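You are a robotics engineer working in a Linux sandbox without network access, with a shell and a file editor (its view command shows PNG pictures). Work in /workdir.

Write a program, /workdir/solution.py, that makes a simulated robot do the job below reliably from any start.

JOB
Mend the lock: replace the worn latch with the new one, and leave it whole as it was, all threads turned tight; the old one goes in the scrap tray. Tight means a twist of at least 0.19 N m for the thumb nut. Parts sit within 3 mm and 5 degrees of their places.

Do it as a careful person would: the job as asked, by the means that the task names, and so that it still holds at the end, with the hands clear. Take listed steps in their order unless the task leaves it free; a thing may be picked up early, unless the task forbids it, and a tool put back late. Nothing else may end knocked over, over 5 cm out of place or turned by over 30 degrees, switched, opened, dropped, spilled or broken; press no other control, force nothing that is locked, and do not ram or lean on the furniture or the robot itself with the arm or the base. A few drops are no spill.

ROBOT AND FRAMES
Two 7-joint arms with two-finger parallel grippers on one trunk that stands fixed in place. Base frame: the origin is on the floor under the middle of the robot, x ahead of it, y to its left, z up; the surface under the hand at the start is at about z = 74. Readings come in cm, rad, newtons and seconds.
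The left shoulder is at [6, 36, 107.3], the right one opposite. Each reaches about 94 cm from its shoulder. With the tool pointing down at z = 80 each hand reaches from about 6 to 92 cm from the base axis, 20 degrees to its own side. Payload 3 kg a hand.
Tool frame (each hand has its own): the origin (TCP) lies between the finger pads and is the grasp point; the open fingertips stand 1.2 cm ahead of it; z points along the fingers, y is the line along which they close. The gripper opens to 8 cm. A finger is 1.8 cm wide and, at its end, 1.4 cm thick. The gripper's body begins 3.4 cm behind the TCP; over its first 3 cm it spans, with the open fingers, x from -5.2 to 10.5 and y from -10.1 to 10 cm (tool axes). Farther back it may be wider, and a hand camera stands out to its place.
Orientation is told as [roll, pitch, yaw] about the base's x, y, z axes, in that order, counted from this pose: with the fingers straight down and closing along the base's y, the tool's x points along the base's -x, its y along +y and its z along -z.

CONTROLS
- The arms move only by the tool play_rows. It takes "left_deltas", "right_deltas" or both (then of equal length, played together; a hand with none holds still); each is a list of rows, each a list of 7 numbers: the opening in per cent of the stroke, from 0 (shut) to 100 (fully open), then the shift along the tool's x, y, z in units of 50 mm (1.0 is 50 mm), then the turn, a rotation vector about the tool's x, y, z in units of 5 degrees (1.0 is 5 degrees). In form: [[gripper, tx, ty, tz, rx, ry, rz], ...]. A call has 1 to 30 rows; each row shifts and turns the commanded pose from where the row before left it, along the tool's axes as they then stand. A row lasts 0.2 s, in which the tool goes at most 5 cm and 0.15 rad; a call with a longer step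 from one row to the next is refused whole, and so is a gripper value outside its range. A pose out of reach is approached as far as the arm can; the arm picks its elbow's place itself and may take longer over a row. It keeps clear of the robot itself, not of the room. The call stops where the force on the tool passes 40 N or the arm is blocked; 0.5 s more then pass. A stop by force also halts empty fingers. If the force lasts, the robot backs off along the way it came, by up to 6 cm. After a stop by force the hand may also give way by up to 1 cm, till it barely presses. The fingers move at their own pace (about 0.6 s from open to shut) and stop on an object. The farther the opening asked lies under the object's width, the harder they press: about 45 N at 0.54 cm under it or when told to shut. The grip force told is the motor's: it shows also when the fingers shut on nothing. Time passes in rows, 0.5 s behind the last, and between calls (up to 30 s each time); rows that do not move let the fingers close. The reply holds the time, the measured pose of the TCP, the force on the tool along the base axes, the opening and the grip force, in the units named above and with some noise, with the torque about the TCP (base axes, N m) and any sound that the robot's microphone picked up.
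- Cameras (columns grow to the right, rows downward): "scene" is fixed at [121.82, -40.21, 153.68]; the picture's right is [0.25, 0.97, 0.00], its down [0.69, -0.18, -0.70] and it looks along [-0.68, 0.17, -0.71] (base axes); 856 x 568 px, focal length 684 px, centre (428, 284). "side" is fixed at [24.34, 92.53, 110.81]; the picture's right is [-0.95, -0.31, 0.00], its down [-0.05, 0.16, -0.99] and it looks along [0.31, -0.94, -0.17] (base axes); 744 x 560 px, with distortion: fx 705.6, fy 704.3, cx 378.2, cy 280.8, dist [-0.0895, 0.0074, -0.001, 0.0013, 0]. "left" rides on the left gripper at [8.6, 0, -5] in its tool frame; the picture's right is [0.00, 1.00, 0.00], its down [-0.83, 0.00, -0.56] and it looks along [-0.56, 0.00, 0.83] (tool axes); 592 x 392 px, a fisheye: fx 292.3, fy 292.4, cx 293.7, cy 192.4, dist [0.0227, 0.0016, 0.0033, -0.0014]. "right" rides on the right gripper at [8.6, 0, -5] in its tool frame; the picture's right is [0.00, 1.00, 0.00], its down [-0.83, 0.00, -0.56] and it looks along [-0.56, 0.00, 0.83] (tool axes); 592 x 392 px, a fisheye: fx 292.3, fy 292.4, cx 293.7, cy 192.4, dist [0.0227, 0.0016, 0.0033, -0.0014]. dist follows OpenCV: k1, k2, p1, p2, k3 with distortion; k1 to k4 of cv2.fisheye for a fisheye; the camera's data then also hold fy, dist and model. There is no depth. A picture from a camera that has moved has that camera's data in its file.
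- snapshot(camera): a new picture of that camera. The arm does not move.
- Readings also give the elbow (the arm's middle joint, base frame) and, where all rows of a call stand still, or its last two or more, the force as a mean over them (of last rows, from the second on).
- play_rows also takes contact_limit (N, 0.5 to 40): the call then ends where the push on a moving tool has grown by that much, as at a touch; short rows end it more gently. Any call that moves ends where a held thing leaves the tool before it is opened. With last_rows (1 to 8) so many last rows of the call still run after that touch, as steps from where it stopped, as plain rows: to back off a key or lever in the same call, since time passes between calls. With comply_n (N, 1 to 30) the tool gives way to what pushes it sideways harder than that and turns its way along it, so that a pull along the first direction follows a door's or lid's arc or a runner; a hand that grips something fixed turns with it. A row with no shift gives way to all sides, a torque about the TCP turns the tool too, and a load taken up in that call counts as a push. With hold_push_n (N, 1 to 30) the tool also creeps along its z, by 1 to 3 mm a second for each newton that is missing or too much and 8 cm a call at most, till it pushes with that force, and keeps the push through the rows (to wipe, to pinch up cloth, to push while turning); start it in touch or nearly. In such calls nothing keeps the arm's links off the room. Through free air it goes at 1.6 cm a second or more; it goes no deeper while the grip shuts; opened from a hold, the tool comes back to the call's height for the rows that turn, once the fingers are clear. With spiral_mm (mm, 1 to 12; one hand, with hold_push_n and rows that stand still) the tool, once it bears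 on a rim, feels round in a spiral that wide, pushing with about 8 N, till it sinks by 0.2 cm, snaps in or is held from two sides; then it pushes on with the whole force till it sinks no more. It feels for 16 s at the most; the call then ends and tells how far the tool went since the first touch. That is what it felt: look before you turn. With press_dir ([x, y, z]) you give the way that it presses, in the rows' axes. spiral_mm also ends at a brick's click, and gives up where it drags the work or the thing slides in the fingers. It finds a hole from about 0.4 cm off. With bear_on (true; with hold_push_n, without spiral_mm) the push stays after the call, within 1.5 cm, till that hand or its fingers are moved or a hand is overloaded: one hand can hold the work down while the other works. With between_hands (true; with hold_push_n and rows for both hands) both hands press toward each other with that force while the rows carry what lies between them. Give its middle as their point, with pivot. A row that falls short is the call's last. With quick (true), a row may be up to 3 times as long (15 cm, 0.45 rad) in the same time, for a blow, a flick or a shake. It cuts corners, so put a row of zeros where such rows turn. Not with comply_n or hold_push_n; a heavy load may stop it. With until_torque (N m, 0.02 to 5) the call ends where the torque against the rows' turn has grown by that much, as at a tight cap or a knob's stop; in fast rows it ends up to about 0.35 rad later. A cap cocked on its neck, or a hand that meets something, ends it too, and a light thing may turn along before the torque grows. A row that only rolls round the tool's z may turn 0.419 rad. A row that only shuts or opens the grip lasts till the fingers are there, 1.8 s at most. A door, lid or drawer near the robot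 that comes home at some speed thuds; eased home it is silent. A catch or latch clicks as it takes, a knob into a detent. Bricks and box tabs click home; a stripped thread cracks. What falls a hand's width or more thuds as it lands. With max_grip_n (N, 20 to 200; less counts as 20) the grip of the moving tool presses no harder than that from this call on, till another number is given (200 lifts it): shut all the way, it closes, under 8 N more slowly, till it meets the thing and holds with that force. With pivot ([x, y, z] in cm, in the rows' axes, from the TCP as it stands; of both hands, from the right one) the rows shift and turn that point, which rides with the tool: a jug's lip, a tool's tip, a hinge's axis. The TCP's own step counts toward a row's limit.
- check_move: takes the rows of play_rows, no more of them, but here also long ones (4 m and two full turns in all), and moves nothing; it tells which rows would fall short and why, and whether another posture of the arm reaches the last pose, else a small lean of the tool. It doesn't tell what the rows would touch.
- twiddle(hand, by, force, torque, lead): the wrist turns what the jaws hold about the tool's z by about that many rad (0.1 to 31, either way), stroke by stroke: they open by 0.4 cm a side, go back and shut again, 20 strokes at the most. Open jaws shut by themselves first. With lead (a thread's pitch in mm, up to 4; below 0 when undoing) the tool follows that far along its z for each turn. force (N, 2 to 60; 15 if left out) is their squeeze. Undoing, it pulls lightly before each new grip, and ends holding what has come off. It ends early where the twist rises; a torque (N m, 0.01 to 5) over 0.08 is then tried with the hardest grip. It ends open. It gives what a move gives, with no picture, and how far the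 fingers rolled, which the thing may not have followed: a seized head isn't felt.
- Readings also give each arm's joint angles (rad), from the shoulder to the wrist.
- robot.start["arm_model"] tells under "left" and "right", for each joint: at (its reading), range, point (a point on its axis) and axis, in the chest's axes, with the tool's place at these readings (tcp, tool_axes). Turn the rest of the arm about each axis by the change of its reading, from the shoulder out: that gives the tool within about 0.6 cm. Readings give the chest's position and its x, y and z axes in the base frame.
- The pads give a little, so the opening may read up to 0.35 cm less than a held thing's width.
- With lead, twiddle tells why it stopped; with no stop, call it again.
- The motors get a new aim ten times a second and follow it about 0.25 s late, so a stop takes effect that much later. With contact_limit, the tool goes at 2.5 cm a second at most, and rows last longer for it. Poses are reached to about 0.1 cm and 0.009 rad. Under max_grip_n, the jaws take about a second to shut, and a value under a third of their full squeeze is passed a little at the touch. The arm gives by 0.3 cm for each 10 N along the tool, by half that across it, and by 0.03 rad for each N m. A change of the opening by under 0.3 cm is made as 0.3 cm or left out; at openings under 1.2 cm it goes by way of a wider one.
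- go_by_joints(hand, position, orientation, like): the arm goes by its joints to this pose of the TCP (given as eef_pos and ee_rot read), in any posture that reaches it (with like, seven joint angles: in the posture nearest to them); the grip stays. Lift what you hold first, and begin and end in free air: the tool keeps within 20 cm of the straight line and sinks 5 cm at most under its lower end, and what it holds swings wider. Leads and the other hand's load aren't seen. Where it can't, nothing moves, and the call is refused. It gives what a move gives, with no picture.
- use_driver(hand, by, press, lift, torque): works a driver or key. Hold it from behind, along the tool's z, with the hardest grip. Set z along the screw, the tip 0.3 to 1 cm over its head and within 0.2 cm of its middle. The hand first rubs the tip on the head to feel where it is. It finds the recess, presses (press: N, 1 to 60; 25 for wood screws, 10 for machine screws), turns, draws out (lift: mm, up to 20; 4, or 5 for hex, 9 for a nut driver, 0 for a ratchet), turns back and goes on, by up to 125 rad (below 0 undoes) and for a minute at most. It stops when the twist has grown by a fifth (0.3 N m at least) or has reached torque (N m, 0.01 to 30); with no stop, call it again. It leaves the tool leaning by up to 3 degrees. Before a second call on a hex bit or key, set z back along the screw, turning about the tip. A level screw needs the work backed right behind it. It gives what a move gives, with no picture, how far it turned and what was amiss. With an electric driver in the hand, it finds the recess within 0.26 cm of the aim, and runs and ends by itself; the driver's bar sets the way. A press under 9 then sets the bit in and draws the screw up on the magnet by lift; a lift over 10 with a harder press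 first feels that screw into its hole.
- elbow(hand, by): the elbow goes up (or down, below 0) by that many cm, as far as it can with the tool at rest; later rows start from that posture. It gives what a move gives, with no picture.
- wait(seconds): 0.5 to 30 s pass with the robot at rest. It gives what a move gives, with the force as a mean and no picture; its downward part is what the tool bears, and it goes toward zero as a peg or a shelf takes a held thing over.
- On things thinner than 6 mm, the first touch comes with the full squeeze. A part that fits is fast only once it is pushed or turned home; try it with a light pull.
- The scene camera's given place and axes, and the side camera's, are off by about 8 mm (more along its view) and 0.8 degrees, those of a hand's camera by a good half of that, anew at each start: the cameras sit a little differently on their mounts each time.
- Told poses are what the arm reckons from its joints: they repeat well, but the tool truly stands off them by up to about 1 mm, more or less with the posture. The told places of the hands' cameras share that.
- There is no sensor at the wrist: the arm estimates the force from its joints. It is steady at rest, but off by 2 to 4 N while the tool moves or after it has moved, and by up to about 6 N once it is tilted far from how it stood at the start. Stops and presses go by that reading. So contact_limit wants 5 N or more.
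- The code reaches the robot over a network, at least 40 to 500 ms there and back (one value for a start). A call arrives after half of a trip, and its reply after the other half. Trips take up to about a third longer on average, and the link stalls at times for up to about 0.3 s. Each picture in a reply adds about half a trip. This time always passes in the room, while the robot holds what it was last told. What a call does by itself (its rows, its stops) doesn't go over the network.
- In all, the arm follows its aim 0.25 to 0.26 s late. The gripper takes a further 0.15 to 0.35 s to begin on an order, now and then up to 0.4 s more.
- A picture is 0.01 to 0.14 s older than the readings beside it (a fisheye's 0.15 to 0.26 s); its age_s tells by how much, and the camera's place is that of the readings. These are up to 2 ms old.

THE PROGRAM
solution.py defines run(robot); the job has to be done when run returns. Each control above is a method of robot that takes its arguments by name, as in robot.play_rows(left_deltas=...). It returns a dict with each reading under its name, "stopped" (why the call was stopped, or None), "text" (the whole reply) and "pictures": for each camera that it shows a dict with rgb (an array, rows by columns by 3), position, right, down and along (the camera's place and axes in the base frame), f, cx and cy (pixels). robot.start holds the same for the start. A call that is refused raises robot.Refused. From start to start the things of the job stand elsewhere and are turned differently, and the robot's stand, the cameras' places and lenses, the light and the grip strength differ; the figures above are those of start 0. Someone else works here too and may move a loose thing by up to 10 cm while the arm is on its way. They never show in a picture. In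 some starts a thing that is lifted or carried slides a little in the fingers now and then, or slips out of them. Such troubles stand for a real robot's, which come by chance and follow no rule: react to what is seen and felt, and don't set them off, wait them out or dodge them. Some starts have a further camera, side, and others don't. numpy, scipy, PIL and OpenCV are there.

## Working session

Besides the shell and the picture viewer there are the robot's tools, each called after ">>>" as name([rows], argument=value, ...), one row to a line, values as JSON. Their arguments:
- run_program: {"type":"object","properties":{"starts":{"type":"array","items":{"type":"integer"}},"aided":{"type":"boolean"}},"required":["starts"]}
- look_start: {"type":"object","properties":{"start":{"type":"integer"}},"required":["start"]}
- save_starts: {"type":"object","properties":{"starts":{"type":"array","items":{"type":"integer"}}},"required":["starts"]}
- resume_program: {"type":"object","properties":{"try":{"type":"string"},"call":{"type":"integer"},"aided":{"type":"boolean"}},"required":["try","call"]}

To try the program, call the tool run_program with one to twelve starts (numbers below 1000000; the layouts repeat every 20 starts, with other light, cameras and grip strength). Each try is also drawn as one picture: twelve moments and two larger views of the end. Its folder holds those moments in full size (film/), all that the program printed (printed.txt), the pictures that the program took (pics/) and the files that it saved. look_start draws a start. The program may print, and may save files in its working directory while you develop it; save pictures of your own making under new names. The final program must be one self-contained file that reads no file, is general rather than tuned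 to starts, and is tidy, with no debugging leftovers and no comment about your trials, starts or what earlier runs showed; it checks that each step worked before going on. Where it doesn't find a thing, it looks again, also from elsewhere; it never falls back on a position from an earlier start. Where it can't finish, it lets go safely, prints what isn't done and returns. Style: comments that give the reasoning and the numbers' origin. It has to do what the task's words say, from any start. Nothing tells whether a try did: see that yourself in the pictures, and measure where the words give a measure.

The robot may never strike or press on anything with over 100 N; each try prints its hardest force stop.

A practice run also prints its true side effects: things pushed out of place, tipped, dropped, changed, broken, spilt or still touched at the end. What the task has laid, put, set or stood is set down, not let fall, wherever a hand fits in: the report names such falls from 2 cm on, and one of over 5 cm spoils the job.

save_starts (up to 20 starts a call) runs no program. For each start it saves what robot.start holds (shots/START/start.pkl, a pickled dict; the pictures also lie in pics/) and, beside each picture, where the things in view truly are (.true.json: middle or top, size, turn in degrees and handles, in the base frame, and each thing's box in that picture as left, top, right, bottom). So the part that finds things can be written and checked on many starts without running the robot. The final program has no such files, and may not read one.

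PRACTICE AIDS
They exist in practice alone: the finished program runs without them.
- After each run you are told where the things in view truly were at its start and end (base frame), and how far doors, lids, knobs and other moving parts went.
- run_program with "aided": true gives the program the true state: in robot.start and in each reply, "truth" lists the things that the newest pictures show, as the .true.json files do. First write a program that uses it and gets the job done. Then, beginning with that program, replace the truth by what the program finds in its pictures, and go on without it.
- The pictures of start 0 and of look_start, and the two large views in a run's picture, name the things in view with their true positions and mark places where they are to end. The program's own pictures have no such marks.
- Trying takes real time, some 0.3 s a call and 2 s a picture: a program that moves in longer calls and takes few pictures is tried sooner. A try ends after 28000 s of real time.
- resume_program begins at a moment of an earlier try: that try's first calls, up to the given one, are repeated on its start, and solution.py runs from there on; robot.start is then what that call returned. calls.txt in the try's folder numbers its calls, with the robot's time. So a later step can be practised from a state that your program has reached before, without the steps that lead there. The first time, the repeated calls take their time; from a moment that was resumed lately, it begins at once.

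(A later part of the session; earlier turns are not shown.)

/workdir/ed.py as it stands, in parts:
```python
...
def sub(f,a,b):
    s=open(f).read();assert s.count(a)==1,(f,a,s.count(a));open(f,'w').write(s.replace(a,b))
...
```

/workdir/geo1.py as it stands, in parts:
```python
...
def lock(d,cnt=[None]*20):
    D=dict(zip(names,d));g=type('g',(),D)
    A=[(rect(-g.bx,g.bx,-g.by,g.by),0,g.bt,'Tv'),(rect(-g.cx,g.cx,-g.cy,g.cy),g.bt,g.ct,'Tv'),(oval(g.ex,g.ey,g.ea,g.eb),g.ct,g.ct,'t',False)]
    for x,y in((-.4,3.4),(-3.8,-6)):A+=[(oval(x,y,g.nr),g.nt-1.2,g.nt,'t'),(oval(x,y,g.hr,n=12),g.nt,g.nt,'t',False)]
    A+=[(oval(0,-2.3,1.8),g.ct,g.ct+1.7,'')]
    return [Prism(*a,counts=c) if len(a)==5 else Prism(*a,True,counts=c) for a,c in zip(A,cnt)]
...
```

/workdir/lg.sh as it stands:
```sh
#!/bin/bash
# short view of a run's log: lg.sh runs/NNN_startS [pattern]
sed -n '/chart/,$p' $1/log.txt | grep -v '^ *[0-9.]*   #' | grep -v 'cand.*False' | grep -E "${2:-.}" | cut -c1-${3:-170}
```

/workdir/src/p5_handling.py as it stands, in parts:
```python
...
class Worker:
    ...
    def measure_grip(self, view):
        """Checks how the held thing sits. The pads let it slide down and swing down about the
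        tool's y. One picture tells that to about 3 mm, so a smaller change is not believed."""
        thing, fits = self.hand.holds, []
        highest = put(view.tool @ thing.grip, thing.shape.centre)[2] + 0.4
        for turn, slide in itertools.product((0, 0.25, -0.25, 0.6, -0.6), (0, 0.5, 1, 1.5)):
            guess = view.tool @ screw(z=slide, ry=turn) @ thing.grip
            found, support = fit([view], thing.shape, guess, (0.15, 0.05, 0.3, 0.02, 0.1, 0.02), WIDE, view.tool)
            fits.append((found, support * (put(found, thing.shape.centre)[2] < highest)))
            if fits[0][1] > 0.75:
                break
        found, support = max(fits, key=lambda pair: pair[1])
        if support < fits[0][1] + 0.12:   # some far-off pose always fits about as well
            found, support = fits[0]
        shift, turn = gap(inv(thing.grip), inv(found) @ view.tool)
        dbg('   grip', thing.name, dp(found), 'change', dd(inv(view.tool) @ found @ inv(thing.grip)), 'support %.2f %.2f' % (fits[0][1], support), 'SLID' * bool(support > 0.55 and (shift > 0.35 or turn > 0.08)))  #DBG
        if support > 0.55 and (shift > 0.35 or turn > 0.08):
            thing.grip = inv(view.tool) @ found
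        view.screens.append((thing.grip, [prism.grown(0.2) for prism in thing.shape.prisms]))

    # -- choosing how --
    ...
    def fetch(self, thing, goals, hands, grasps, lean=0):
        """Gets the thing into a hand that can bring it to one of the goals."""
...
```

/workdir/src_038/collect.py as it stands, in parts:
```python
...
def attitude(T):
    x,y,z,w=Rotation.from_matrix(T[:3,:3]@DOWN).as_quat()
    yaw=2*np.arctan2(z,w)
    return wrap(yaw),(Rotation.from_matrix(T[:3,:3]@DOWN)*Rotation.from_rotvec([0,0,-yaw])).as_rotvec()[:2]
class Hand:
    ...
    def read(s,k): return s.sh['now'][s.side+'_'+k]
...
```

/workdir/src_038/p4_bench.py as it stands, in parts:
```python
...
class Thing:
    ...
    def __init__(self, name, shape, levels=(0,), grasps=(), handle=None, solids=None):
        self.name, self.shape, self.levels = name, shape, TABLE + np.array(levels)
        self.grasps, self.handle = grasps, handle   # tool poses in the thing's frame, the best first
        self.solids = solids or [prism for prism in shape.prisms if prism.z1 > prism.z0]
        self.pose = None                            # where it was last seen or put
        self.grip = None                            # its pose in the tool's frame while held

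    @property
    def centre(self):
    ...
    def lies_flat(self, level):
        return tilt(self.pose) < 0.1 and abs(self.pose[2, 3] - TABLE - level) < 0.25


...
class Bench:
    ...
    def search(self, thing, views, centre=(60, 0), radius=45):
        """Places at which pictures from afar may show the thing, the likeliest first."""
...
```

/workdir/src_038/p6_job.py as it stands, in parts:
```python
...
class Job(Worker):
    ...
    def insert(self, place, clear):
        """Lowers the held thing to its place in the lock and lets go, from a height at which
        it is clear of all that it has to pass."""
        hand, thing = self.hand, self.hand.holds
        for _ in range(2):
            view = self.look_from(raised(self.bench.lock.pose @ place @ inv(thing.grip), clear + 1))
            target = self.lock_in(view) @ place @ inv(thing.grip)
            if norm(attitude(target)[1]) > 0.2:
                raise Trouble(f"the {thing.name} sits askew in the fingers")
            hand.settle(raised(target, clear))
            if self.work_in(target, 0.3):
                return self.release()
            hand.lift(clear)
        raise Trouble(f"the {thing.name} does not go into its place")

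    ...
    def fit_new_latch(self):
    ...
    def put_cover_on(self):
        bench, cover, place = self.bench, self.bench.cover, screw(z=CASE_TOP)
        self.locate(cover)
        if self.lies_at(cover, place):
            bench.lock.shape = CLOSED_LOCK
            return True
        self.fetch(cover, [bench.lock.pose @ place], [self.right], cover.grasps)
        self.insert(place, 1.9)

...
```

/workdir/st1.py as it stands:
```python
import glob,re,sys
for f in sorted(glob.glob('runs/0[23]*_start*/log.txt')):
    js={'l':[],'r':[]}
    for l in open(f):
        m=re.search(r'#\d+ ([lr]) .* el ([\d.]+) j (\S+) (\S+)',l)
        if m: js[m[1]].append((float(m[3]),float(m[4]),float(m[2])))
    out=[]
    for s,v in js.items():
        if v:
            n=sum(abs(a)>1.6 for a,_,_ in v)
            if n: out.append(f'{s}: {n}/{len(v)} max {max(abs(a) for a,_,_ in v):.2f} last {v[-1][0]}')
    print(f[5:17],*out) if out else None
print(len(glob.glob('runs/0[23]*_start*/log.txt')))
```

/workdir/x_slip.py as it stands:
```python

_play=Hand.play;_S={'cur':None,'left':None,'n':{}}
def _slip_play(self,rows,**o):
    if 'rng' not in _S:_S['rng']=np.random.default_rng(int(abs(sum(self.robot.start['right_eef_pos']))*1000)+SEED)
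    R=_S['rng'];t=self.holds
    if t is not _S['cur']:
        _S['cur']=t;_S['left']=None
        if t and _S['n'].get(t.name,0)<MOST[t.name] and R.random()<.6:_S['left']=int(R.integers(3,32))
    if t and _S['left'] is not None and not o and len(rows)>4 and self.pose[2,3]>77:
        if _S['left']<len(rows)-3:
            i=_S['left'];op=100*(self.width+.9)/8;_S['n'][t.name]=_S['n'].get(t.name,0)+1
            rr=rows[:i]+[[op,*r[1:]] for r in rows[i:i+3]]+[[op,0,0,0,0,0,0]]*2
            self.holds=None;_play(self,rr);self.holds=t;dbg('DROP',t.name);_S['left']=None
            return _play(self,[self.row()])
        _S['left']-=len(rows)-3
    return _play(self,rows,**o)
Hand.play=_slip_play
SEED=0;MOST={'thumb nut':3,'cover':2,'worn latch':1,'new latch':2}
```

```bash
cd /workdir; grep -c leant runs/039_start*/log.txt | tr '\n' ' '; for s in 184 194 199 41 185 186; do echo $s; grep -h -E "ELBOW|UNW" runs/039_start$s/log.txt | cut -c1-150; done; python3 st1.py | tail -8;  ./lg.sh runs/039_start199 'TROUBLE|cover|work in|STEP' 170 | awk '$1>600' | head -50
```

```text
runs/039_start184/log.txt:0 runs/039_start185/log.txt:0 runs/039_start186/log.txt:0 runs/039_start194/log.txt:0 runs/039_start199/log.txt:0 runs/039_start41/log.txt:0 184
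 165.9 ELBOW right [34.0, -41.92, 123.0] -> [29.11, -30.41, 129.69] [0.105, 0.574, 0.384, 2.025, -0.375, 0.607, -3.047] None
194
 708.6 UNWINDING right [67.87, -25.04, 107.99] [-2.009, -0.487, 1.995, 1.707, 0.466, 1.262, -0.119]
 708.6 UNWOUND 713.1 right [67.99, -24.98, 108.01] [0.182, 0.243, -0.007, 1.726, 0.002, 1.175, 0.175] None
199
 329.8 ELBOW right [29.59, -47.1, 126.89] -> [24.5, -29.6, 133.38] [0.311, 0.389, 0.052, 2.295, -0.045, 0.463, -3.267] None
41
 173.0 ELBOW right [34.11, -42.09, 122.81] -> [27.48, -27.09, 130.3] [0.337, 0.538, 0.155, 2.032, -0.145, 0.583, -3.201] None
185
 184.1 ELBOW right [34.3, -44.19, 121.31] -> [29.9, -30.11, 128.8] [0.164, 0.604, 0.227, 1.925, -0.218, 0.635, -3.163] None
186
 325.0 ELBOW right [31.8, -47.5, 123.79] -> [27.9, -32.28, 131.2] [0.077, 0.499, 0.25, 2.115, -0.216, 0.557, -3.154] None
034_start176 l: 10/86 max 2.16 last 2.119 r: 312/538 max 2.88 last 2.098
034_start177 l: 2/25 max 2.20 last 2.112
034_start179 l: 8/106 max 2.26 last 2.119 r: 178/636 max 2.60 last 1.827
035_start173 l: 1/2 max 2.50 last -0.386
036_start176 r: 1/409 max 1.67 last -0.89
038_start153 r: 123/569 max 2.36 last -0.464
039_start194 r: 3/577 max 2.32 last -0.183
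108
 606.0 TROUBLE the cover slipped out of the fingers
 616.6    expected cover (61.98 -35.51 75.22 y0.1 t0.3) 0.928
 616.6 plan cover (61.99 -35.51 75.18 y0.2 t0.0) cost 0.075 right [-0.09 -2.24 1.90 | 0.0 0.0 34.4] stop None
 620.2    recognise cover (61.96 -35.47 75.19 y0.1 t0.0) 0.824
 634.0    grip cover (58.76 -11.11 80.69 y-0.2 t10.2) change [-0.06 0.00 0.03 | -0.2 10.3 -0.3] support 0.33 0.33 
 639.1    work in 1.858 [0.023, -0.058]
 644.3    work in 1.777 [-0.04, -0.02]
 651.1    work in 1.777 [0.04, 0.03]
 654.3    grip cover (58.94 -11.05 80.88 y-0.1 t2.6) change [0.08 -0.01 -0.03 | 0.0 2.8 0.1] support 0.33 0.33 
 658.2    work in 1.805 [-0.047, -0.046]
 663.2    work in 1.774 [0.02, 0.03]
 669.8    work in 1.755 [0.01, 0.05]
 671.4 TROUBLE the cover does not go into its place
 676.6    grip cover (43.19 25.05 76.45 y22.6 t2.8) change [-0.04 0.00 0.02 | -0.1 3.0 0.1] support 0.23 0.23 
 694.4    expected cover (42.87 25.04 74.02 y34.8 t0.3) 0.951
 694.4 plan cover (42.88 25.03 74.01 y34.8 t0.0) cost 0.0 right [-0.09 -2.24 1.90 | -0.0 -0.0 0.0] stop None
 699.0    recognise cover (42.85 25.00 74.03 y34.9 t0.1) 0.95
 714.5    grip cover (58.95 -11.00 80.90 y-0.2 t0.1) change [0.05 -0.00 -0.01 | 0.1 -0.0 0.3] support 0.94 0.94 
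 720.1    work in 0.035 [0.006, -0.008]
 730.1    expected cover (59.04 -10.98 78.02 y-0.0 t0.0) 0.896
 730.1 STEP screw the first thumb nut on
 761.2    work in 0.547 [-0.036, 0.05]
 897.4 STEP screw the second thumb nut on
 920.4 TROUBLE the thumb nut slipped out of the fingers
 962.2 TROUBLE the thumb nut slipped out of the fingers
1050.0    work in 0.601 [-0.019, 0.043]
```

```bash
cd /workdir && awk '$1>595 && $1<695' runs/039_start199/log.txt | grep -v -E "expected|flat|searched" | sed 's/{[^}]*}//' | cut -c1-170 | head -70; cat sh.py
```

```text
 595.4   #340 r 3  [61.94, -37.76, 79.66] [-0.003, 0.003, 0.0] F [0.1, -1.4, -0.1] tz 0.02 w 4.39 0.0 el 130.41 j -0.328 -0.269  
 596.2   #341 r 1  [61.94, -37.74, 79.55] [0.005, -0.002, -0.002] F [0.0, -0.9, -1.5] tz 0.09 w 4.39 0.0 el 130.38 j -0.319 -0.281  
 596.9   #342 r 1  [61.95, -37.74, 79.55] [-0.003, 0.004, 0.009] F [1.0, -2.1, -1.6] tz 0.13 w 4.39 0.1 el 130.4 j -0.325 -0.278  
 600.1   #343 r 13  [61.88, -37.79, 77.12] [-0.007, -0.005, -0.002] F [1.7, -2.0, 0.1] tz 0.21 w 4.39 0.1 el 129.02 j -0.312 -0.302  
 600.9   #344 r 1  [61.89, -37.79, 77.13] [0.005, -0.002, 0.009] F [1.6, -0.8, -0.5] tz 0.07 w 4.39 0.1 el 128.99 j -0.3 -0.321  
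 601.7   #345 r 1  [61.94, -37.71, 77.03] [-0.002, 0.003, -0.002] F [-0.1, -1.8, -1.2] tz -0.03 w 4.39 0.0 el 128.89 j -0.309 -0.302  
 602.4   #346 r 1  [61.9, -37.81, 77.13] [-0.002, 0.003, -0.002] F [0.5, -0.6, -0.8] tz -0.03 w 4.39 0.1 el 128.9 j -0.311 -0.304  
 604.1   #347 r 1  [61.93, -37.79, 77.14] [0.002, 0.0, 0.005] F [0.2, -0.9, -0.2] tz -0.07 w 2.88 42.2 el 128.98 j -0.304 -0.314  
 606.0   #348 r 8  [61.98, -37.81, 79.77] [0.004, 0.0, 0.005] F [1.8, -1.6, -1.1] tz 0.04 w 0.0 32.4 el 130.5 j -0.335 -0.29 STOP stopped in row 8 (right hand): the held 
 606.0 TROUBLE the cover slipped out of the fingers
 607.1   #349 r 1  [61.98, -37.8, 79.76] [0.004, 0.0, 0.005] F [1.6, -1.5, -1.4] tz 0.07 w 0.6 0.1 el 130.5 j -0.335 -0.29  
 608.9   #350 r 6  [61.98, -37.81, 83.02] [0.002, 0.0, 0.005] F [0.6, -2.2, -1.0] tz -0.03 w 0.6 0.0 el 132.2 j -0.37 -0.257  
 610.7   #351 r 1  [62.0, -37.78, 83.04] [0.002, 0.0, 0.005] F [0.5, -2.4, -0.7] tz -0.08 w 8.0 0.2 el 132.2 j -0.37 -0.255  
 613.1   #352 r 9  [61.61, -35.35, 89.8] [0.003, -0.004, -0.59] F [0.7, -1.1, -1.3] tz -0.11 w 8.0 0.1 el 135.09 j -0.536 0.422  
 613.1   #353 LOOK 53
 616.6   #354 r 14  [61.65, -35.87, 89.84] [0.0, 0.0, 0.7] F [-0.7, 0.3, -1.2] tz -0.02 w 8.0 0.0 el 135.28 j -0.323 -0.799  
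 616.6   #355 LOOK 54
 616.6 plan cover (61.99 -35.51 75.18 y0.2 t0.0) cost 0.075 right [-0.09 -2.24 1.90 | 0.0 0.0 34.4] stop None
 618.2   #356 r 1  [61.65, -35.87, 89.84] [0.0, 0.0, 0.7] F [-0.8, 0.4, -1.2] tz -0.02 w 8.0 0.0 el 135.28 j -0.323 -0.798  
 620.2   #357 r 7  [61.92, -37.74, 84.09] [0.002, 0.003, 0.611] F [0.4, -0.4, -1.1] tz 0.18 w 8.0 0.2 el 132.79 j -0.332 -0.815  
 620.2   #358 LOOK 55
 620.2    recognise cover (61.96 -35.47 75.19 y0.1 t0.0) 0.824
 621.7   #359 r 1  [61.92, -37.75, 84.09] [0.002, 0.003, 0.611] F [0.3, -0.4, -1.1] tz 0.17 w 4.39 0.0 el 132.79 j -0.332 -0.815  
 622.9   #360 r 3  [61.89, -37.7, 79.6] [0.002, 0.004, 0.6] F [0.8, -0.2, -0.6] tz -0.06 w 4.39 0.0 el 130.51 j -0.283 -0.841  
 626.2   #361 r 13  [61.88, -37.71, 77.11] [-0.003, -0.007, 0.6] F [-1.4, -1.4, -2.0] tz 0.07 w 4.39 0.1 el 129.21 j -0.248 -0.864  
 627.0   #362 r 1  [61.87, -37.66, 77.07] [0.002, 0.003, 0.602] F [-0.9, -1.2, -1.7] tz 0.12 w 4.39 0.0 el 129.1 j -0.253 -0.857  
 628.6   #363 r 1  [61.89, -37.67, 77.09] [0.002, 0.003, 0.602] F [-0.2, -1.2, -1.5] tz 0.15 w 2.83 42.0 el 129.1 j -0.253 -0.857  
 630.8   #364 r 8  [61.88, -37.72, 80.08] [-0.002, 0.003, 0.602] F [2.2, -0.3, -4.8] tz -0.14 w 2.67 42.0 el 130.8 j -0.283 -0.831  
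 634.0   #365 r 13  [58.96, -13.18, 82.8] [0.009, 0.002, 0.598] F [-0.1, -2.0, -3.3] tz -0.03 w 2.67 41.8 el 131.61 j -0.237 -0.344  
 634.0   #366 LOOK 56
 634.0    grip cover (58.76 -11.11 80.69 y-0.2 t10.2) change [-0.06 0.00 0.03 | -0.2 10.3 -0.3] support 0.33 0.33 
 634.0    lock_in (58.97 -11.00 73.97 y0.0 t0.0) 0.921
 635.4   #367 r 1  [58.99, -13.18, 81.96] [0.006, 0.0, 0.606] F [2.3, -1.4, 0.5] tz -0.04 w 2.67 42.1 el 131.08 j -0.23 -0.351  
 636.2   #368 r 1  [58.88, -13.23, 81.98] [0.0, 0.002, 0.604] F [0.2, -1.0, 3.5] tz 0.12 w 2.67 41.7 el 131.2 j -0.234 -0.344  
 637.0   #369 r 1  [58.83, -13.3, 81.64] [0.007, 0.004, 0.599] F [-0.3, -2.1, 2.8] tz 0.19 w 2.67 42.6 el 131.02 j -0.229 -0.347  
 638.1   #370 r 11  [58.79, -13.32, 81.65] [0.007, 0.007, 0.599] F [0.8, -0.8, -3.7] tz 0.14 w 2.67 41.9 el 131.09 j -0.227 -0.346 STOP stopped in row 3 (right hand): the
 639.1   #371 r 11  [58.93, -13.28, 81.73] [-0.004, 0.011, 0.599] F [0.8, -0.6, -4.2] tz 0.21 w 2.67 42.3 el 131.01 j -0.237 -0.332 STOP stopped in row 2 (right hand): th
 639.1    work in 1.858 [0.023, -0.058]
 642.1   #372 r 11  [58.89, -13.37, 81.64] [0.005, 0.009, 0.602] F [0.4, -0.6, -0.5] tz 0.07 w 2.67 42.6 el 131.0 j -0.227 -0.346 STOP stopped in row 11 (right hand): the
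 643.2   #373 r 11  [58.85, -13.39, 81.65] [0.002, 0.005, 0.603] F [0.2, -0.8, -3.1] tz 0.15 w 2.67 41.7 el 131.1 j -0.229 -0.342 STOP stopped in row 2 (right hand): the 
 644.3   #374 r 11  [58.85, -13.39, 81.65] [0.002, 0.009, 0.597] F [1.0, 0.7, -5.2] tz 0.08 w 2.67 41.5 el 131.1 j -0.229 -0.337 STOP stopped in row 3 (right hand): the f
 644.3    work in 1.777 [-0.04, -0.02]
 648.7   #375 r 21  [58.64, -13.58, 81.66] [0.002, 0.012, 0.6] F [0.4, 1.0, -3.6] tz 0.12 w 2.67 42.3 el 131.21 j -0.227 -0.339 STOP stopped in row 19 (right hand): the f
 649.9   #376 r 11  [58.68, -13.57, 81.66] [0.0, 0.012, 0.599] F [1.2, 0.1, -3.9] tz 0.09 w 2.67 41.7 el 131.21 j -0.227 -0.335 STOP stopped in row 3 (right hand): the fo
 651.1   #377 r 11  [58.68, -13.55, 81.65] [0.003, 0.012, 0.602] F [1.5, 0.2, -4.2] tz 0.16 w 2.67 41.6 el 131.09 j -0.223 -0.34 STOP stopped in row 3 (right hand): the f
 651.1    work in 1.777 [0.04, 0.03]
 652.7   #378 r 5  [58.69, -13.61, 83.54] [0.002, 0.012, 0.602] F [2.8, -2.3, -6.0] tz -0.08 w 2.67 41.6 el 132.11 j -0.236 -0.326  
 654.3   #379 r 5  [59.01, -13.16, 82.81] [-0.002, -0.001, 0.602] F [-0.3, -2.8, -3.5] tz 0.1 w 2.67 42.3 el 131.59 j -0.227 -0.326  
 654.3   #380 LOOK 57
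 654.3    grip cover (58.94 -11.05 80.88 y-0.1 t2.6) change [0.08 -0.01 -0.03 | 0.0 2.8 0.1] support 0.33 0.33 
 654.3    lock_in (58.95 -11.02 73.98 y0.2 t0.0) 0.942
 655.7   #381 r 1  [58.87, -13.24, 81.8] [0.003, 0.004, 0.602] F [-1.0, 0.0, -4.8] tz 0.17 w 2.67 41.6 el 131.1 j -0.216 -0.337  
 657.0   #382 r 12  [58.85, -13.27, 81.68] [0.003, 0.004, 0.602] F [0.2, -1.7, -4.0] tz 0.18 w 2.67 42.0 el 131.1 j -0.215 -0.337 STOP stopped in row 4 (right hand): the 
 658.2   #383 r 12  [58.85, -13.28, 81.68] [0.005, 0.004, 0.602] F [0.3, -1.0, -5.1] tz 0.17 w 2.67 42.3 el 131.1 j -0.213 -0.339 STOP stopped in row 3 (right hand): the 
 658.2    work in 1.805 [-0.047, -0.046]
 660.9   #384 r 11  [58.7, -13.26, 81.65] [0.013, 0.002, 0.604] F [0.0, -1.4, -4.4] tz 0.01 w 2.67 41.9 el 131.1 j -0.206 -0.346 STOP stopped in row 11 (right hand): the 
 662.0   #385 r 11  [58.71, -13.24, 81.65] [0.013, 0.002, 0.604] F [-0.1, -0.9, -4.6] tz -0.04 w 2.67 42.3 el 131.1 j -0.204 -0.346 STOP stopped in row 3 (right hand): th
 663.2   #386 r 11  [58.72, -13.23, 81.65] [0.013, 0.002, 0.604] F [0.8, -1.3, -4.2] tz -0.13 w 2.67 42.6 el 131.1 j -0.204 -0.344 STOP stopped in row 3 (right hand): the
 663.2    work in 1.774 [0.02, 0.03]
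 667.5   #387 r 21  [58.51, -13.39, 81.63] [0.017, 0.003, 0.606] F [1.2, -1.3, -2.3] tz -0.11 w 2.67 42.2 el 131.19 j -0.197 -0.353 STOP stopped in row 18 (right hand): t
 668.6   #388 r 11  [58.52, -13.35, 81.63] [0.017, 0.002, 0.606] F [0.6, 0.0, -3.2] tz 0.04 w 2.67 41.9 el 131.19 j -0.195 -0.353 STOP stopped in row 3 (right hand): the 
 669.8   #389 r 11  [58.52, -13.34, 81.63] [0.017, 0.002, 0.606] F [0.6, -0.6, -3.3] tz -0.11 w 2.67 41.8 el 131.19 j -0.195 -0.351 STOP stopped in row 3 (right hand): th
 669.8    work in 1.755 [0.01, 0.05]
 671.4   #390 r 5  [58.5, -13.34, 83.52] [0.012, 0.004, 0.605] F [0.1, -2.9, -5.2] tz 0.13 w 2.67 42.3 el 132.22 j -0.209 -0.333  
 671.4 TROUBLE the cover does not go into its place
 672.2   #391 r 1  [58.5, -13.34, 83.49] [0.012, 0.004, 0.605] F [0.0, -3.1, -5.0] tz 0.15 w 2.67 41.7 el 132.22 j -0.209 -0.333  
 676.6   #392 r 18  [44.02, 23.03, 78.44] [0.0, 0.0, 0.998] F [-0.3, -0.5, -4.7] tz -0.15 w 2.67 41.8 el 121.7 j -0.045 -0.028  
 676.6   #393 LOOK 58
 676.6    grip cover (43.19 25.05 76.45 y22.6 t2.8) change [-0.04 0.00 0.02 | -0.1 3.0 0.1] support 0.23 0.23 
 678.0   #394 r 1  [44.02, 23.02, 78.42] [0.0, 0.0, 0.998] F [-0.3, -0.6, -4.7] tz -0.16 w 2.67 42.1 el 121.7 j -0.045 -0.028  
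from off import *
import glob
ims=[]
for a in sys.argv[2:]:
    d,ks=a.split(':');d=glob.glob('runs/'+d.replace('/','*_start'))[0]
    for k in ks.split(','): ims.append(shown(look(d,int(k)),d[5:]+' '+k))
sheet(ims,int(sys.argv[1]))
```

```bash
cd /workdir && python3 sh.py 2 039/199:55,56,57,58
```

```text
(no output)
```

View /workdir/v/a.png

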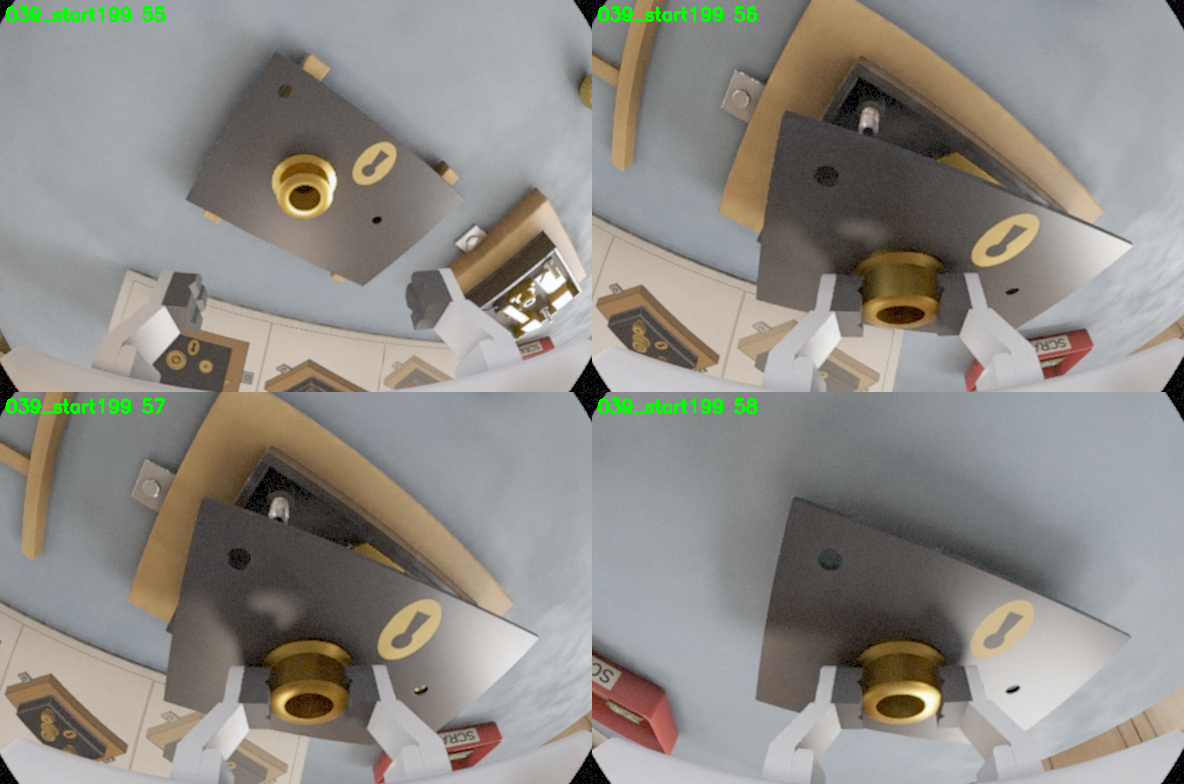

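```bash
cd /workdir && cat > st3.py <<'EOF'
import glob,re,sys
import numpy as np
D={}
for f in sorted(glob.glob('runs/0[23]*_start*/log.txt')):
    if int(f[5:8])<26: continue
    L=open(f).read().split('\n');step=''
    for i,l in enumerate(L):
        if 'STEP' in l: step=l[12:]
        m=re.search(r'grip (cover|new latch|thumb nut) .* support (\S+) (\S+)',l)
        if m and 'lock_in' in L[i+1]:
            nxt=[x for x in L[i+2:i+14] if 'work in' in x or 'TROUBLE' in x][:1]
            D.setdefault(m[1],[]).append((float(m[3]),f[5:17],l[:6],nxt[0][7:40] if nxt else ''))
for k,v in D.items():
    v.sort();print(k,len(v),np.percentile([a[0] for a in v],[5,10,25,50]))
    for a in v[:9]: print('  ',*a)
EOF
python3 st3.py
```

```text
new latch 338 [0.6785 0.71   0.76   0.8   ]
   0.46 028_start116 2862.1    work in 0.4 [0.06, 0.006]
   0.56 027_start114  618.7    work in 0.857 [-0.0, 0.045]
   0.57 028_start121 2445.1    work in 2.071 [-0.004, -0.025]
   0.59 028_start116 2297.6    work in 0.063 [0.024, -0.006]
   0.6 029_start126 1858.5    work in 0.88 [-0.018, -0.07]
   0.62 031_start147  725.5    work in 0.028 [0.046, -0.001]
   0.64 029_start126 1876.7    work in 0.132 [-0.002, -0.018]
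   0.65 028_start116 2886.9    work in 0.41 [0.015, -0.004]
   0.66 028_start121  944.6 TROUBLE the new latch sits askew 
cover 37 [0.682 0.83  0.88  0.92 ]
   0.33 039_start199  634.0    work in 1.858 [0.023, -0.058]
   0.33 039_start199  654.3    work in 1.805 [-0.047, -0.046]
   0.77 039_start186  662.5    work in -0.008 [-0.001, -0.024
   0.8 030_start136  668.2    work in -0.001 [-0.01, 0.018]
   0.85 030_start131  656.3    work in 0.027 [0.025, 0.023]
   0.85 030_start139  761.9    work in 0.039 [-0.064, 0.009]
   0.85 038_start150  588.4    work in -0.038 [0.024, 0.008]
   0.88 030_start130  658.0    work in -0.007 [-0.006, -0.004
   0.88 030_start135  625.0    work in -0.016 [-0.016, 0.013]
thumb nut 54 [0.7065 0.733  0.7925 0.86  ]
   0.65 030_start139  995.7    work in 0.614 [-0.068, -0.021]
   0.67 039_start194 1080.6    work in 1.325 [-0.008, 0.032]
   0.7 039_start199 1045.7    work in 0.601 [-0.019, 0.043]
   0.71 039_start41/  820.8    work in 0.643 [-0.052, 0.043]
   0.72 038_start150  910.0    work in 0.663 [-0.082, 0.023]
   0.73 030_start136  895.1    work in 0.555 [-0.029, -0.026]
   0.74 038_start183 1077.8    work in 0.634 [0.056, 0.04]
   0.74 038_start183 1254.9    work in 0.624 [-0.045, 0.054]
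   0.76 030_start136  738.9    work in 0.608 [-0.017, 0.038]
```

```bash
cd /workdir && cat > e1.py <<'EOF'
from ed import *
sub(w,'''            thing.grip = inv(view.tool) @ found
        view.screens''','''            thing.grip = inv(view.tool) @ found
        thing.grip_seen = support > 0.45   # a right fit has 0.6 or more
        view.screens''')
sub(b,'''        self.grip = None                            # its pose in the tool's frame while held
''','''        self.grip = None                            # its pose in the tool's frame while held
        self.grip_seen = False                      # whether the last picture bore that out
''')
sub(j,'''            if norm(attitude(target)[1]) > 0.2:''','''            if not thing.grip_seen or norm(attitude(target)[1]) > 0.2:''')
sub(j,'''        self.fetch(cover, [bench.lock.pose @ place], [self.right], cover.grasps)
''','''        if cover.lies_flat(0) and not self.fit_new_latch():   # a failed try may have disturbed it
            return False
        self.fetch(cover, [bench.lock.pose @ place], [self.right], cover.grasps)
''')
EOF
python3 e1.py && python3 build.py x_slip.py && cat src/p2_vision.py
```

```text
1844 lines


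# ---------------------------------------------------------------------------
# Seeing with the hand cameras
# ---------------------------------------------------------------------------

# A hand camera's nominal pose in its tool's frame, from the robot's description.
NOMINAL_MOUNT = pose((8.6, 0, -5), np.array([[0, -0.8266, -0.5628], [1, 0, 0], [0, -0.5628, 0.8266]]))

UNSEEN = 0.6   # a colour out of sight: a half hidden thing is still tried, a blank is not


class Camera:
    """What is learnt about one hand's camera: its true mount and its colour of the table."""

    def __init__(self):
        self.mount = NOMINAL_MOUNT
        self.table_colour = None
        self.calibrated = False


class View:
    """One picture, with the tool's pose and the jaws' opening when it was taken."""

    def __init__(self, camera, picture, tool, width):
        self.camera, self.picture, self.tool = camera, picture, tool
        rgb = np.asarray(picture["rgb"], np.float32)
        # The square root evens out the contrast of edges between dark and bright parts.
        self.image = cv2.GaussianBlur(np.sqrt(rgb / 255), (0, 0), 0.7)
        self.colours = self._classify(cv2.GaussianBlur(rgb, (0, 0), 0.8))
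        # What the hand itself hides: pads, fingers and body, each a little too large.
        hand = [Prism(box(3.6, 10.5), -12, -3.2, "")]
        for side in (-1, 1):
            pad = sorted(side * (width / 2 + np.array([-0.15, 1.8])))
            finger = sorted(side * (width / 2 + np.array([0, 3.5])))
            hand += [Prism(rect(-1.2, 1.2, *pad), -1.1, 1.4, ""),
                     Prism(rect(-1.6, 1.6, *finger), -5, -0.6, "")]
        self.screens = [(np.eye(4), hand)]   # pose in the tool's frame, and prisms

    def _classify(self, rgb):
        """Soft colour classes. Log ratios to the table's colour cancel cast and shade."""
        logs = np.log(rgb + 6)
        if self.camera.table_colour is None:
            # A camera's first picture is an overview, whose upper half is mostly table.
            h, w = logs.shape[:2]
            self.camera.table_colour = np.median(logs[:h // 2, w // 6:-w // 6], (0, 1))
        r, g, b = np.moveaxis(logs - self.camera.table_colour, 2, 0)
        warmth = r - b   # about 0.35 for paper and black lacquer, over 1 for wood and brass
        redness = r + b - 2 * g   # about -0.7 for brass, -0.25 for wood, 0 for rust, 0.6 for the tray
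        glare = ramp(rgb[..., 1], 238, 250)   # brass that mirrors a lamp turns white
        red = ramp(redness, 0.25, 0.5) * ramp(warmth, 0.45, 0.8)
        yellow = np.maximum(ramp(warmth, 0.45, 0.8), glare) * (1 - red)
        table = ramp(warmth, 0.3, 0.1) * ramp(g, -1.1, -0.8) * (1 - glare)
        # Brass fades toward white well before the glare is full.
        brass = np.maximum(ramp(redness, -0.3, -0.45), ramp(rgb[..., 0], 235, 250))
        colours = {"table": table, "yellow": yellow, "red": red,
                   "bright": ramp(rgb[..., 1], 185, 205) * ramp(g, 0.15, 0.3),
                   "brass": yellow * brass,
                   "rust": yellow * ramp(redness, -0.2, -0.1) * (1 - brass),
                   "pale": np.clip(1 - table - yellow - red, 0, 1)}
        return {**colours, **{"not " + name: 1 - share for name, share in colours.items()}}

    @property
    def eye(self):
        return self.tool @ self.camera.mount

    def project(self, points):
        """Pixels of points given in the camera's frame (OpenCV's fisheye model)."""
        p = self.picture
        radius = np.hypot(points[:, 0], points[:, 1]) + 1e-12
        angle = np.arctan2(radius, points[:, 2])
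        scale = angle * np.polyval([*p["dist"][::-1], 1], angle ** 2) / radius
        return points[:, :2] * scale[:, None] * (p["f"], p["fy"]) + (p["cx"], p["cy"])

    def shows(self, points):
        """Which points of the camera's frame lie in the picture and clear of the hand."""
        size = np.array(self.image.shape[1::-1])
        off = self.project(points) - size / 2
        # The lens's circle cuts off the picture's corners.
        seen = (abs(off) < size / 2 - 5).all(1) & (norm(off, axis=1) < 0.53 * size[0])
        for place, prisms in self.screens:
            eye = inv(place) @ self.camera.mount
            for prism in prisms:
                seen[seen] = ~prism.hides(eye[:3, 3], put(eye, points[seen]))
        return seen

    def colour_at(self, colour, points, unseen=UNSEEN):
        points = put(inv(self.eye), points)
        values = map_coordinates(self.colours[colour], self.project(points).T[::-1], order=1)
        return np.where(self.shows(points), values, unseen).astype(np.float32)

    def plan(self, colour, xs, ys, z, unseen=UNSEEN):
        """A colour class as a map from above, for things at the height z."""
        x, y = np.meshgrid(xs, ys, indexing="ij")
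        return self.colour_at(colour, np.c_[x.ravel(), y.ravel(), np.full(x.size, z)], unseen).reshape(x.shape)

    def resemblance(self, shape, T):
        """How far the shape's inside has its colour at a pose, from 0 to 1. Whatever is bright
        may be brass, since a dark exposure dims the glare to what a shiny table also has."""
        colour, z, points = shape.pattern[0]
        points = put(T, np.c_[points, np.full(len(points), z)])
        glare = self.colour_at("bright", points) if colour == "brass" else 0
        return np.maximum(self.colour_at(colour, points), glare).mean()

    def edge_offsets(self, pixels, normals, reach):
        """How far along each normal the likeliest edge lies, in pixels, and its strength."""
        steps = np.arange(-reach - 2, reach + 2.01, 0.5)
        line = pixels[:, None] + normals[:, None] * steps[:, None]
        aside = normals[:, None, ::-1] * (-1.5, 1.5)   # three parallel lines tame the grain
        profile = sum(np.stack([map_coordinates(self.image[..., c], (q[..., 1], q[..., 0]),
                                                order=1, mode="nearest") for c in range(3)], -1)
                      for q in (line - aside, line, line + aside)) / 3
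        slope = 2 * norm(gaussian_filter1d(profile, 1.2, axis=1, order=1), axis=2)
        mid, near = slope[:, 1:-1], steps[1:-1]
        peak = (mid >= slope[:, :-2]) & (mid > slope[:, 2:]) & (abs(near) <= reach)
        merit = np.sqrt(mid) * peak * np.exp(-0.5 * (near / (0.7 * reach)) ** 2)
        k = merit.argmax(1) + 1
        a, b, c = (slope[np.arange(len(k)), k + j] for j in (-1, 0, 1))
        offsets = steps[k] + 0.5 * np.clip(0.5 * (a - c) / (a - 2 * b + c - 1e-9), -1, 1)
        return offsets, b * peak.any(1)


def spot(views, shape, level, centre, radius, most):
    """Rough upright poses at which the shape's pattern fits on a level, the best first."""
    cell = max(0.25, radius / 130)
    n = int(radius / cell)
    rim = int(max(norm(p, axis=1).max() for _, _, p in shape.pattern) / cell) + 1
    ticks = cell * np.arange(-n - rim, n + rim + 1)
    xs, ys = centre[0] + ticks, centre[1] + ticks
    maps = [np.mean([view.plan(colour, xs, ys, level + z) for view in views], 0)
            for colour, z, _ in shape.pattern]
    best, best_yaw = np.zeros((2, 2 * n + 1, 2 * n + 1), np.float32)
    for yaw in np.radians(np.arange(0, 1 if shape is NUT else 360, 6)):
        turn = screw(rz=yaw)[:2, :2]
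        score = 1
        for plan, (_, _, points) in zip(maps, shape.pattern):
            cells = np.rint(points @ turn.T / cell).astype(int) + rim
            score = score * sum(plan[i:i + 2 * n + 1, j:j + 2 * n + 1] for i, j in cells) / len(cells)
        best_yaw[score > best] = yaw
        best = np.maximum(best, score)
    found = []
    while len(found) < most and best.max() > 0.3:
        i, j = np.unravel_index(best.argmax(), best.shape)
        found.append((best[i, j], screw(xs[i + rim], ys[j + rim], level, rz=best_yaw[i, j])))
        cv2.circle(best, (int(j), int(i)), int(0.6 * rim), 0, -1)
    return found


# How far a guess may be off along x, y, z and about these axes.
PINNED = (0.1, 0.1, 0.04, 0.003, 0.003, 0.008)
ON_A_LEVEL = (1, 1, 0.04, 0.003, 0.003, 0.2)
ANYHOW = (1, 1, 1, 0.2, 0.2, 0.2)
# How far edges are sought in each round of a fit, in pixels.
NEAR, WIDE = (8, 5, 3, 2, 2), (16, 12, 8, 5, 3, 2, 2)


def fit(views, shape, guess, spread, reaches, frame=None, calibrate=False):
    """The pose at which the shape's edges lie on those of the pictures, and its support:
    the share of the visible edge samples that have a clear edge within a pixel.

    The spread refers to `frame`, or else to the base's axes at the shape's centre.
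    With `calibrate` the camera's mount is solved for as well, and each view may be off
    by a fraction of a millimetre, as told poses are.
    """
    if frame is None:
        frame = pose(put(guess, shape.centre))
    in_frame = inv(frame) @ guess
    sigma = np.array(spread, float)
    if calibrate:
        sigma = np.r_[sigma, [0.6] * 3, [0.012] * 3, [0.03] * 3 * len(views)]
    x = np.zeros(len(sigma))

    def to_cameras(x):
        eyes = [view.eye for view in views]
        if calibrate:
            eyes = [pose(shift) @ eye @ screw(*x[6:12])
                    for eye, shift in zip(eyes, x[12:].reshape(-1, 3))]
        return [inv(eye) @ frame @ screw(*x[:6]) @ in_frame for eye in eyes]

    def residuals(x):
        return np.concatenate([((view.project(put(T, points)) - edge) * normals).sum(1)
                               for view, T, (points, edge, normals) in zip(views, to_cameras(x), matches)])

    for reach in reaches:
        matches, strengths = [], []
        for view, T in zip(views, to_cameras(x)):
            points, runs = shape.edges_seen_from(inv(T)[:3, 3])
            seen = view.shows(put(T, points))
            points, runs = points[seen], runs[seen]
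            pixels = view.project(put(T, points))
            run = view.project(put(T, points + 0.01 * runs)) - pixels
            normals = run[:, ::-1] * (1, -1) / (norm(run, axis=1)[:, None] + 1e-12)
            offsets, strength = view.edge_offsets(pixels, normals, reach)
            matches.append((points, pixels + normals * offsets[:, None], normals))
            strengths.append(strength)
        trust = ramp(np.concatenate(strengths), 0.008, 0.038)   # the grain alone gives 0.008
        if len(trust) < 12:
            return guess, 0.0
        r0 = residuals(x)
        J = np.stack([residuals(x + step) - r0 for step in 1e-4 * np.eye(len(x))], 1) / 1e-4
        dx = np.zeros(len(x))
        for round_ in range(8):   # reweighted least squares, ever harder on stray matches
            r = r0 + J @ dx
            w = trust / 4 / (1 + (r / max(0.5, reach / 4)) ** 2) ** (1 if round_ < 3 else 2)
            dx -= np.linalg.solve(J.T @ (J * w[:, None]) + np.diag(sigma ** -2),
                                  J.T @ (w * r) + (x + dx) / sigma ** 2)
        x = x + dx
    support = np.mean((abs(residuals(x)) < 1) & (trust > 0.2))
    fit.last = (views, matches, to_cameras(x), (abs(residuals(x)) < 1) & (trust > 0.2), x)  #DBG
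    if calibrate:
        camera = views[0].camera
        camera.mount = camera.mount @ screw(*x[6:12])
    return frame @ screw(*x[:6]) @ in_frame, support
```

>>> run_program(starts=[187,188,189,190,191,192])

```text
start 187: the program ran to its end; ended at 991 s after 538 calls; force stops 0; side effects: none; picture: runs/040_start187/film.png
truly, at the start (base frame, cm): new latch middle [47.1, -1.2, 74.8], turned -21.0 degrees; lock cover middle [64.0, -16.0, 79.0], turned -90.0 degrees; thumb nut middle [63.6, -12.6, 79.2], turned -90.0 degrees; thumb nut middle [60.2, -22.0, 79.2], turned -90.0 degrees; worn latch middle [66.2, -12.8, 77.0], turned -90.0 degrees; lock scrap top [67.1, 9.5, 74.4], turned -107.0 degrees; cover rest middle [67.0, -40.5, 74.6], turned -90.0 degrees; scrap tray middle [67.1, 9.5, 75.5], turned -107.0 degrees
truly, at the end (base frame, cm): new latch middle [66.2, -12.8, 77.0], turned -90.0 degrees; lock cover middle [64.1, -16.0, 79.0], turned -90.0 degrees; thumb nut middle [63.6, -12.6, 79.2], turned 35.0 degrees; thumb nut middle [60.2, -22.0, 79.2], turned 116.0 degrees; worn latch middle [67.0, 9.5, 75.2], turned -92.0 degrees; lock scrap top [67.1, 9.5, 74.4], turned -107.0 degrees; cover rest middle [67.0, -40.5, 74.6], turned -90.0 degrees
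Trouble: the thumb nut slipped out of the fingers.
The lock is mended.

start 188: the program ran to its end; ended at 1290 s after 677 calls; force stops 0; side effects: none; picture: runs/040_start188/film.png
truly, at the start (base frame, cm): new latch middle [48.1, 10.8, 74.8], turned 102.0 degrees; lock cover middle [59.0, -11.0, 79.0], turned -90.0 degrees; thumb nut middle [58.6, -7.6, 79.2], turned -90.0 degrees; thumb nut middle [55.2, -17.0, 79.2], turned -90.0 degrees; worn latch middle [61.2, -7.8, 77.0], turned -90.0 degrees; lock scrap top [61.0, 16.3, 74.4], turned -81.0 degrees; scrap tray middle [61.0, 16.3, 75.5], turned -81.0 degrees; cover rest middle [62.0, -35.5, 74.6], turned -90.0 degrees; leaflet middle [91.0, -25.7, 87.3], turned -87.0 degrees
truly, at the end (base frame, cm): new latch middle [61.2, -7.8, 77.0], turned -90.0 degrees; lock cover middle [59.1, -11.0, 79.0], turned -90.0 degrees; thumb nut middle [58.6, -7.6, 79.2], turned 155.0 degrees; thumb nut middle [55.2, -17.0, 79.2], turned -40.0 degrees; worn latch middle [62.0, 15.6, 75.2], turned -110.0 degrees; lock scrap top [61.0, 16.3, 74.4], turned -81.0 degrees; oat flaker middle [56.0, -87.3, 101.8], turned 0.0 degrees; cover rest middle [62.0, -35.5, 74.6], turned -90.0 degrees
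Trouble: the thumb nut slipped out of the fingers.
Trouble: the thumb nut slipped out of the fingers.
Trouble: the thumb nut slipped out of the fingers.
The lock is mended.

start 189: the program ran to its end; ended at 1235 s after 690 calls; force stops 0; side effects: none; picture: runs/040_start189/film.png
truly, at the start (base frame, cm): new latch middle [52.4, -0.3, 74.8], turned 76.0 degrees; lock cover middle [64.0, -16.0, 79.0], turned -90.0 degrees; thumb nut middle [63.6, -12.6, 79.2], turned -90.0 degrees; thumb nut middle [60.2, -22.0, 79.2], turned -90.0 degrees; worn latch middle [66.2, -12.8, 77.0], turned -90.0 degrees; lock scrap top [67.5, 10.8, 74.4], turned 98.0 degrees; scrap tray middle [67.5, 10.8, 75.5], turned 98.0 degrees; cover rest middle [67.0, -40.5, 74.6], turned -90.0 degrees
truly, at the end (base frame, cm): new latch middle [66.2, -12.9, 77.0], turned -90.0 degrees; lock cover middle [64.1, -16.1, 79.0], turned -90.0 degrees; thumb nut middle [63.6, -12.6, 79.2], turned 88.0 degrees; thumb nut middle [60.2, -22.0, 79.2], turned 36.0 degrees; worn latch middle [66.9, 9.8, 75.2], turned -82.0 degrees; lock scrap top [67.5, 10.8, 74.4], turned 98.0 degrees; cover rest middle [67.0, -40.5, 74.6], turned -90.0 degrees
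Trouble: the new latch slipped out of the fingers.
Trouble: the thumb nut slipped out of the fingers.
Trouble: the right hand did not get where it was sent.
The lock is mended.

start 190: the program ran to its end; ended at 1215 s after 546 calls; force stops 0; side effects: none; picture: runs/040_start190/film.png
truly, at the start (base frame, cm): new latch middle [52.1, 22.7, 74.8], turned 23.0 degrees; lock cover middle [59.0, -6.0, 79.0], turned -90.0 degrees; thumb nut middle [58.6, -2.6, 79.2], turned -90.0 degrees; thumb nut middle [55.2, -12.0, 79.2], turned -90.0 degrees; worn latch middle [61.2, -2.8, 77.0], turned -90.0 degrees; lock scrap top [72.7, 19.4, 74.4], turned -113.0 degrees; cover rest middle [62.0, -30.5, 74.6], turned -90.0 degrees; scrap tray middle [72.7, 19.4, 75.5], turned -113.0 degrees
truly, at the end (base frame, cm): new latch middle [61.2, -2.8, 77.0], turned -90.0 degrees; lock cover middle [59.0, -6.0, 79.0], turned -90.0 degrees; thumb nut middle [58.6, -2.6, 79.2], turned 122.0 degrees; thumb nut middle [55.2, -12.0, 79.2], turned 36.0 degrees; worn latch middle [72.5, 19.3, 75.2], turned -99.0 degrees; lock scrap top [72.7, 19.4, 74.4], turned -113.0 degrees; oat flaker middle [56.0, -82.2, 101.8], turned 0.0 degrees; cover rest middle [62.0, -30.5, 74.6], turned -90.0 degrees; oat flaker crank middle [66.2, -85.0, 99.1], turned to 0.0 degrees (shut 0.0, open 360.0)
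truly, parts that move: oat flaker crank turns from 0 (shut) to 360 (open) degrees: 0 at the start, 0 to 0 on the way, 0 at the end
Trouble: the thumb nut slipped out of the fingers.
The lock is mended.

start 191: the program ran to its end; ended at 1077 s after 605 calls; force stops 0; side effects: none; picture: runs/040_start191/film.png
truly, at the start (base frame, cm): new latch middle [54.7, 17.0, 74.8], turned 31.0 degrees; lock cover middle [64.0, -6.0, 79.0], turned -90.0 degrees; thumb nut middle [63.6, -2.6, 79.2], turned -90.0 degrees; thumb nut middle [60.2, -12.0, 79.2], turned -90.0 degrees; worn latch middle [66.2, -2.8, 77.0], turned -90.0 degrees; lock scrap top [77.8, 15.3, 74.4], turned -101.0 degrees; cover rest middle [67.0, -30.5, 74.6], turned -90.0 degrees; scrap tray middle [77.8, 15.3, 75.5], turned -101.0 degrees
truly, at the end (base frame, cm): new latch middle [66.2, -2.8, 77.0], turned -90.0 degrees; lock cover middle [64.0, -6.0, 79.0], turned -90.0 degrees; thumb nut middle [63.6, -2.6, 79.2], turned -32.0 degrees; thumb nut middle [60.2, -12.0, 79.2], turned 85.0 degrees; worn latch middle [76.7, 15.2, 75.2], turned -112.0 degrees; lock scrap top [77.8, 15.3, 74.4], turned -101.0 degrees; oat flaker middle [61.0, -82.2, 101.8], turned 0.0 degrees
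Trouble: the thumb nut slipped out of the fingers.
Trouble: the thumb nut slipped out of the fingers.
Trouble: the cover slipped out of the fingers.
Trouble: the worn latch slipped out of the fingers.
Trouble: the new latch slipped out of the fingers.
Trouble: the thumb nut slipped out of the fingers.
The lock is mended.

start 192: the program ran to its end; ended at 1108 s after 637 calls; force stops 0; side effects: none; picture: runs/040_start192/film.png
truly, at the start (base frame, cm): new latch middle [59.2, 13.3, 74.8], turned 56.0 degrees; lock cover middle [59.0, -16.0, 79.0], turned -90.0 degrees; thumb nut middle [58.6, -12.6, 79.2], turned -90.0 degrees; thumb nut middle [55.2, -22.0, 79.2], turned -90.0 degrees; worn latch middle [61.2, -12.8, 77.0], turned -90.0 degrees; lock scrap top [74.2, 8.9, 74.4], turned -124.0 degrees; scrap tray middle [74.2, 8.9, 75.5], turned -124.0 degrees; cover rest middle [62.0, -40.5, 74.6], turned -90.0 degrees
truly, at the end (base frame, cm): new latch middle [61.2, -12.9, 77.0], turned -90.0 degrees; lock cover middle [59.0, -16.1, 79.0], turned -90.0 degrees; thumb nut middle [58.6, -12.6, 79.2], turned 67.0 degrees; thumb nut middle [55.2, -22.0, 79.2], turned -112.0 degrees; worn latch middle [73.4, 9.1, 75.2], turned -114.0 degrees; lock scrap top [74.2, 8.9, 74.4], turned -124.0 degrees; cover rest middle [62.0, -40.5, 74.6], turned -90.0 degrees; oat flaker middle [56.0, -92.3, 101.8], turned 0.0 degrees
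Trouble: the thumb nut slipped out of the fingers.
Trouble: the worn latch slipped out of the fingers.
Trouble: the thumb nut slipped out of the fingers.
Trouble: the thumb nut slipped out of the fingers.
The lock is mended.
```

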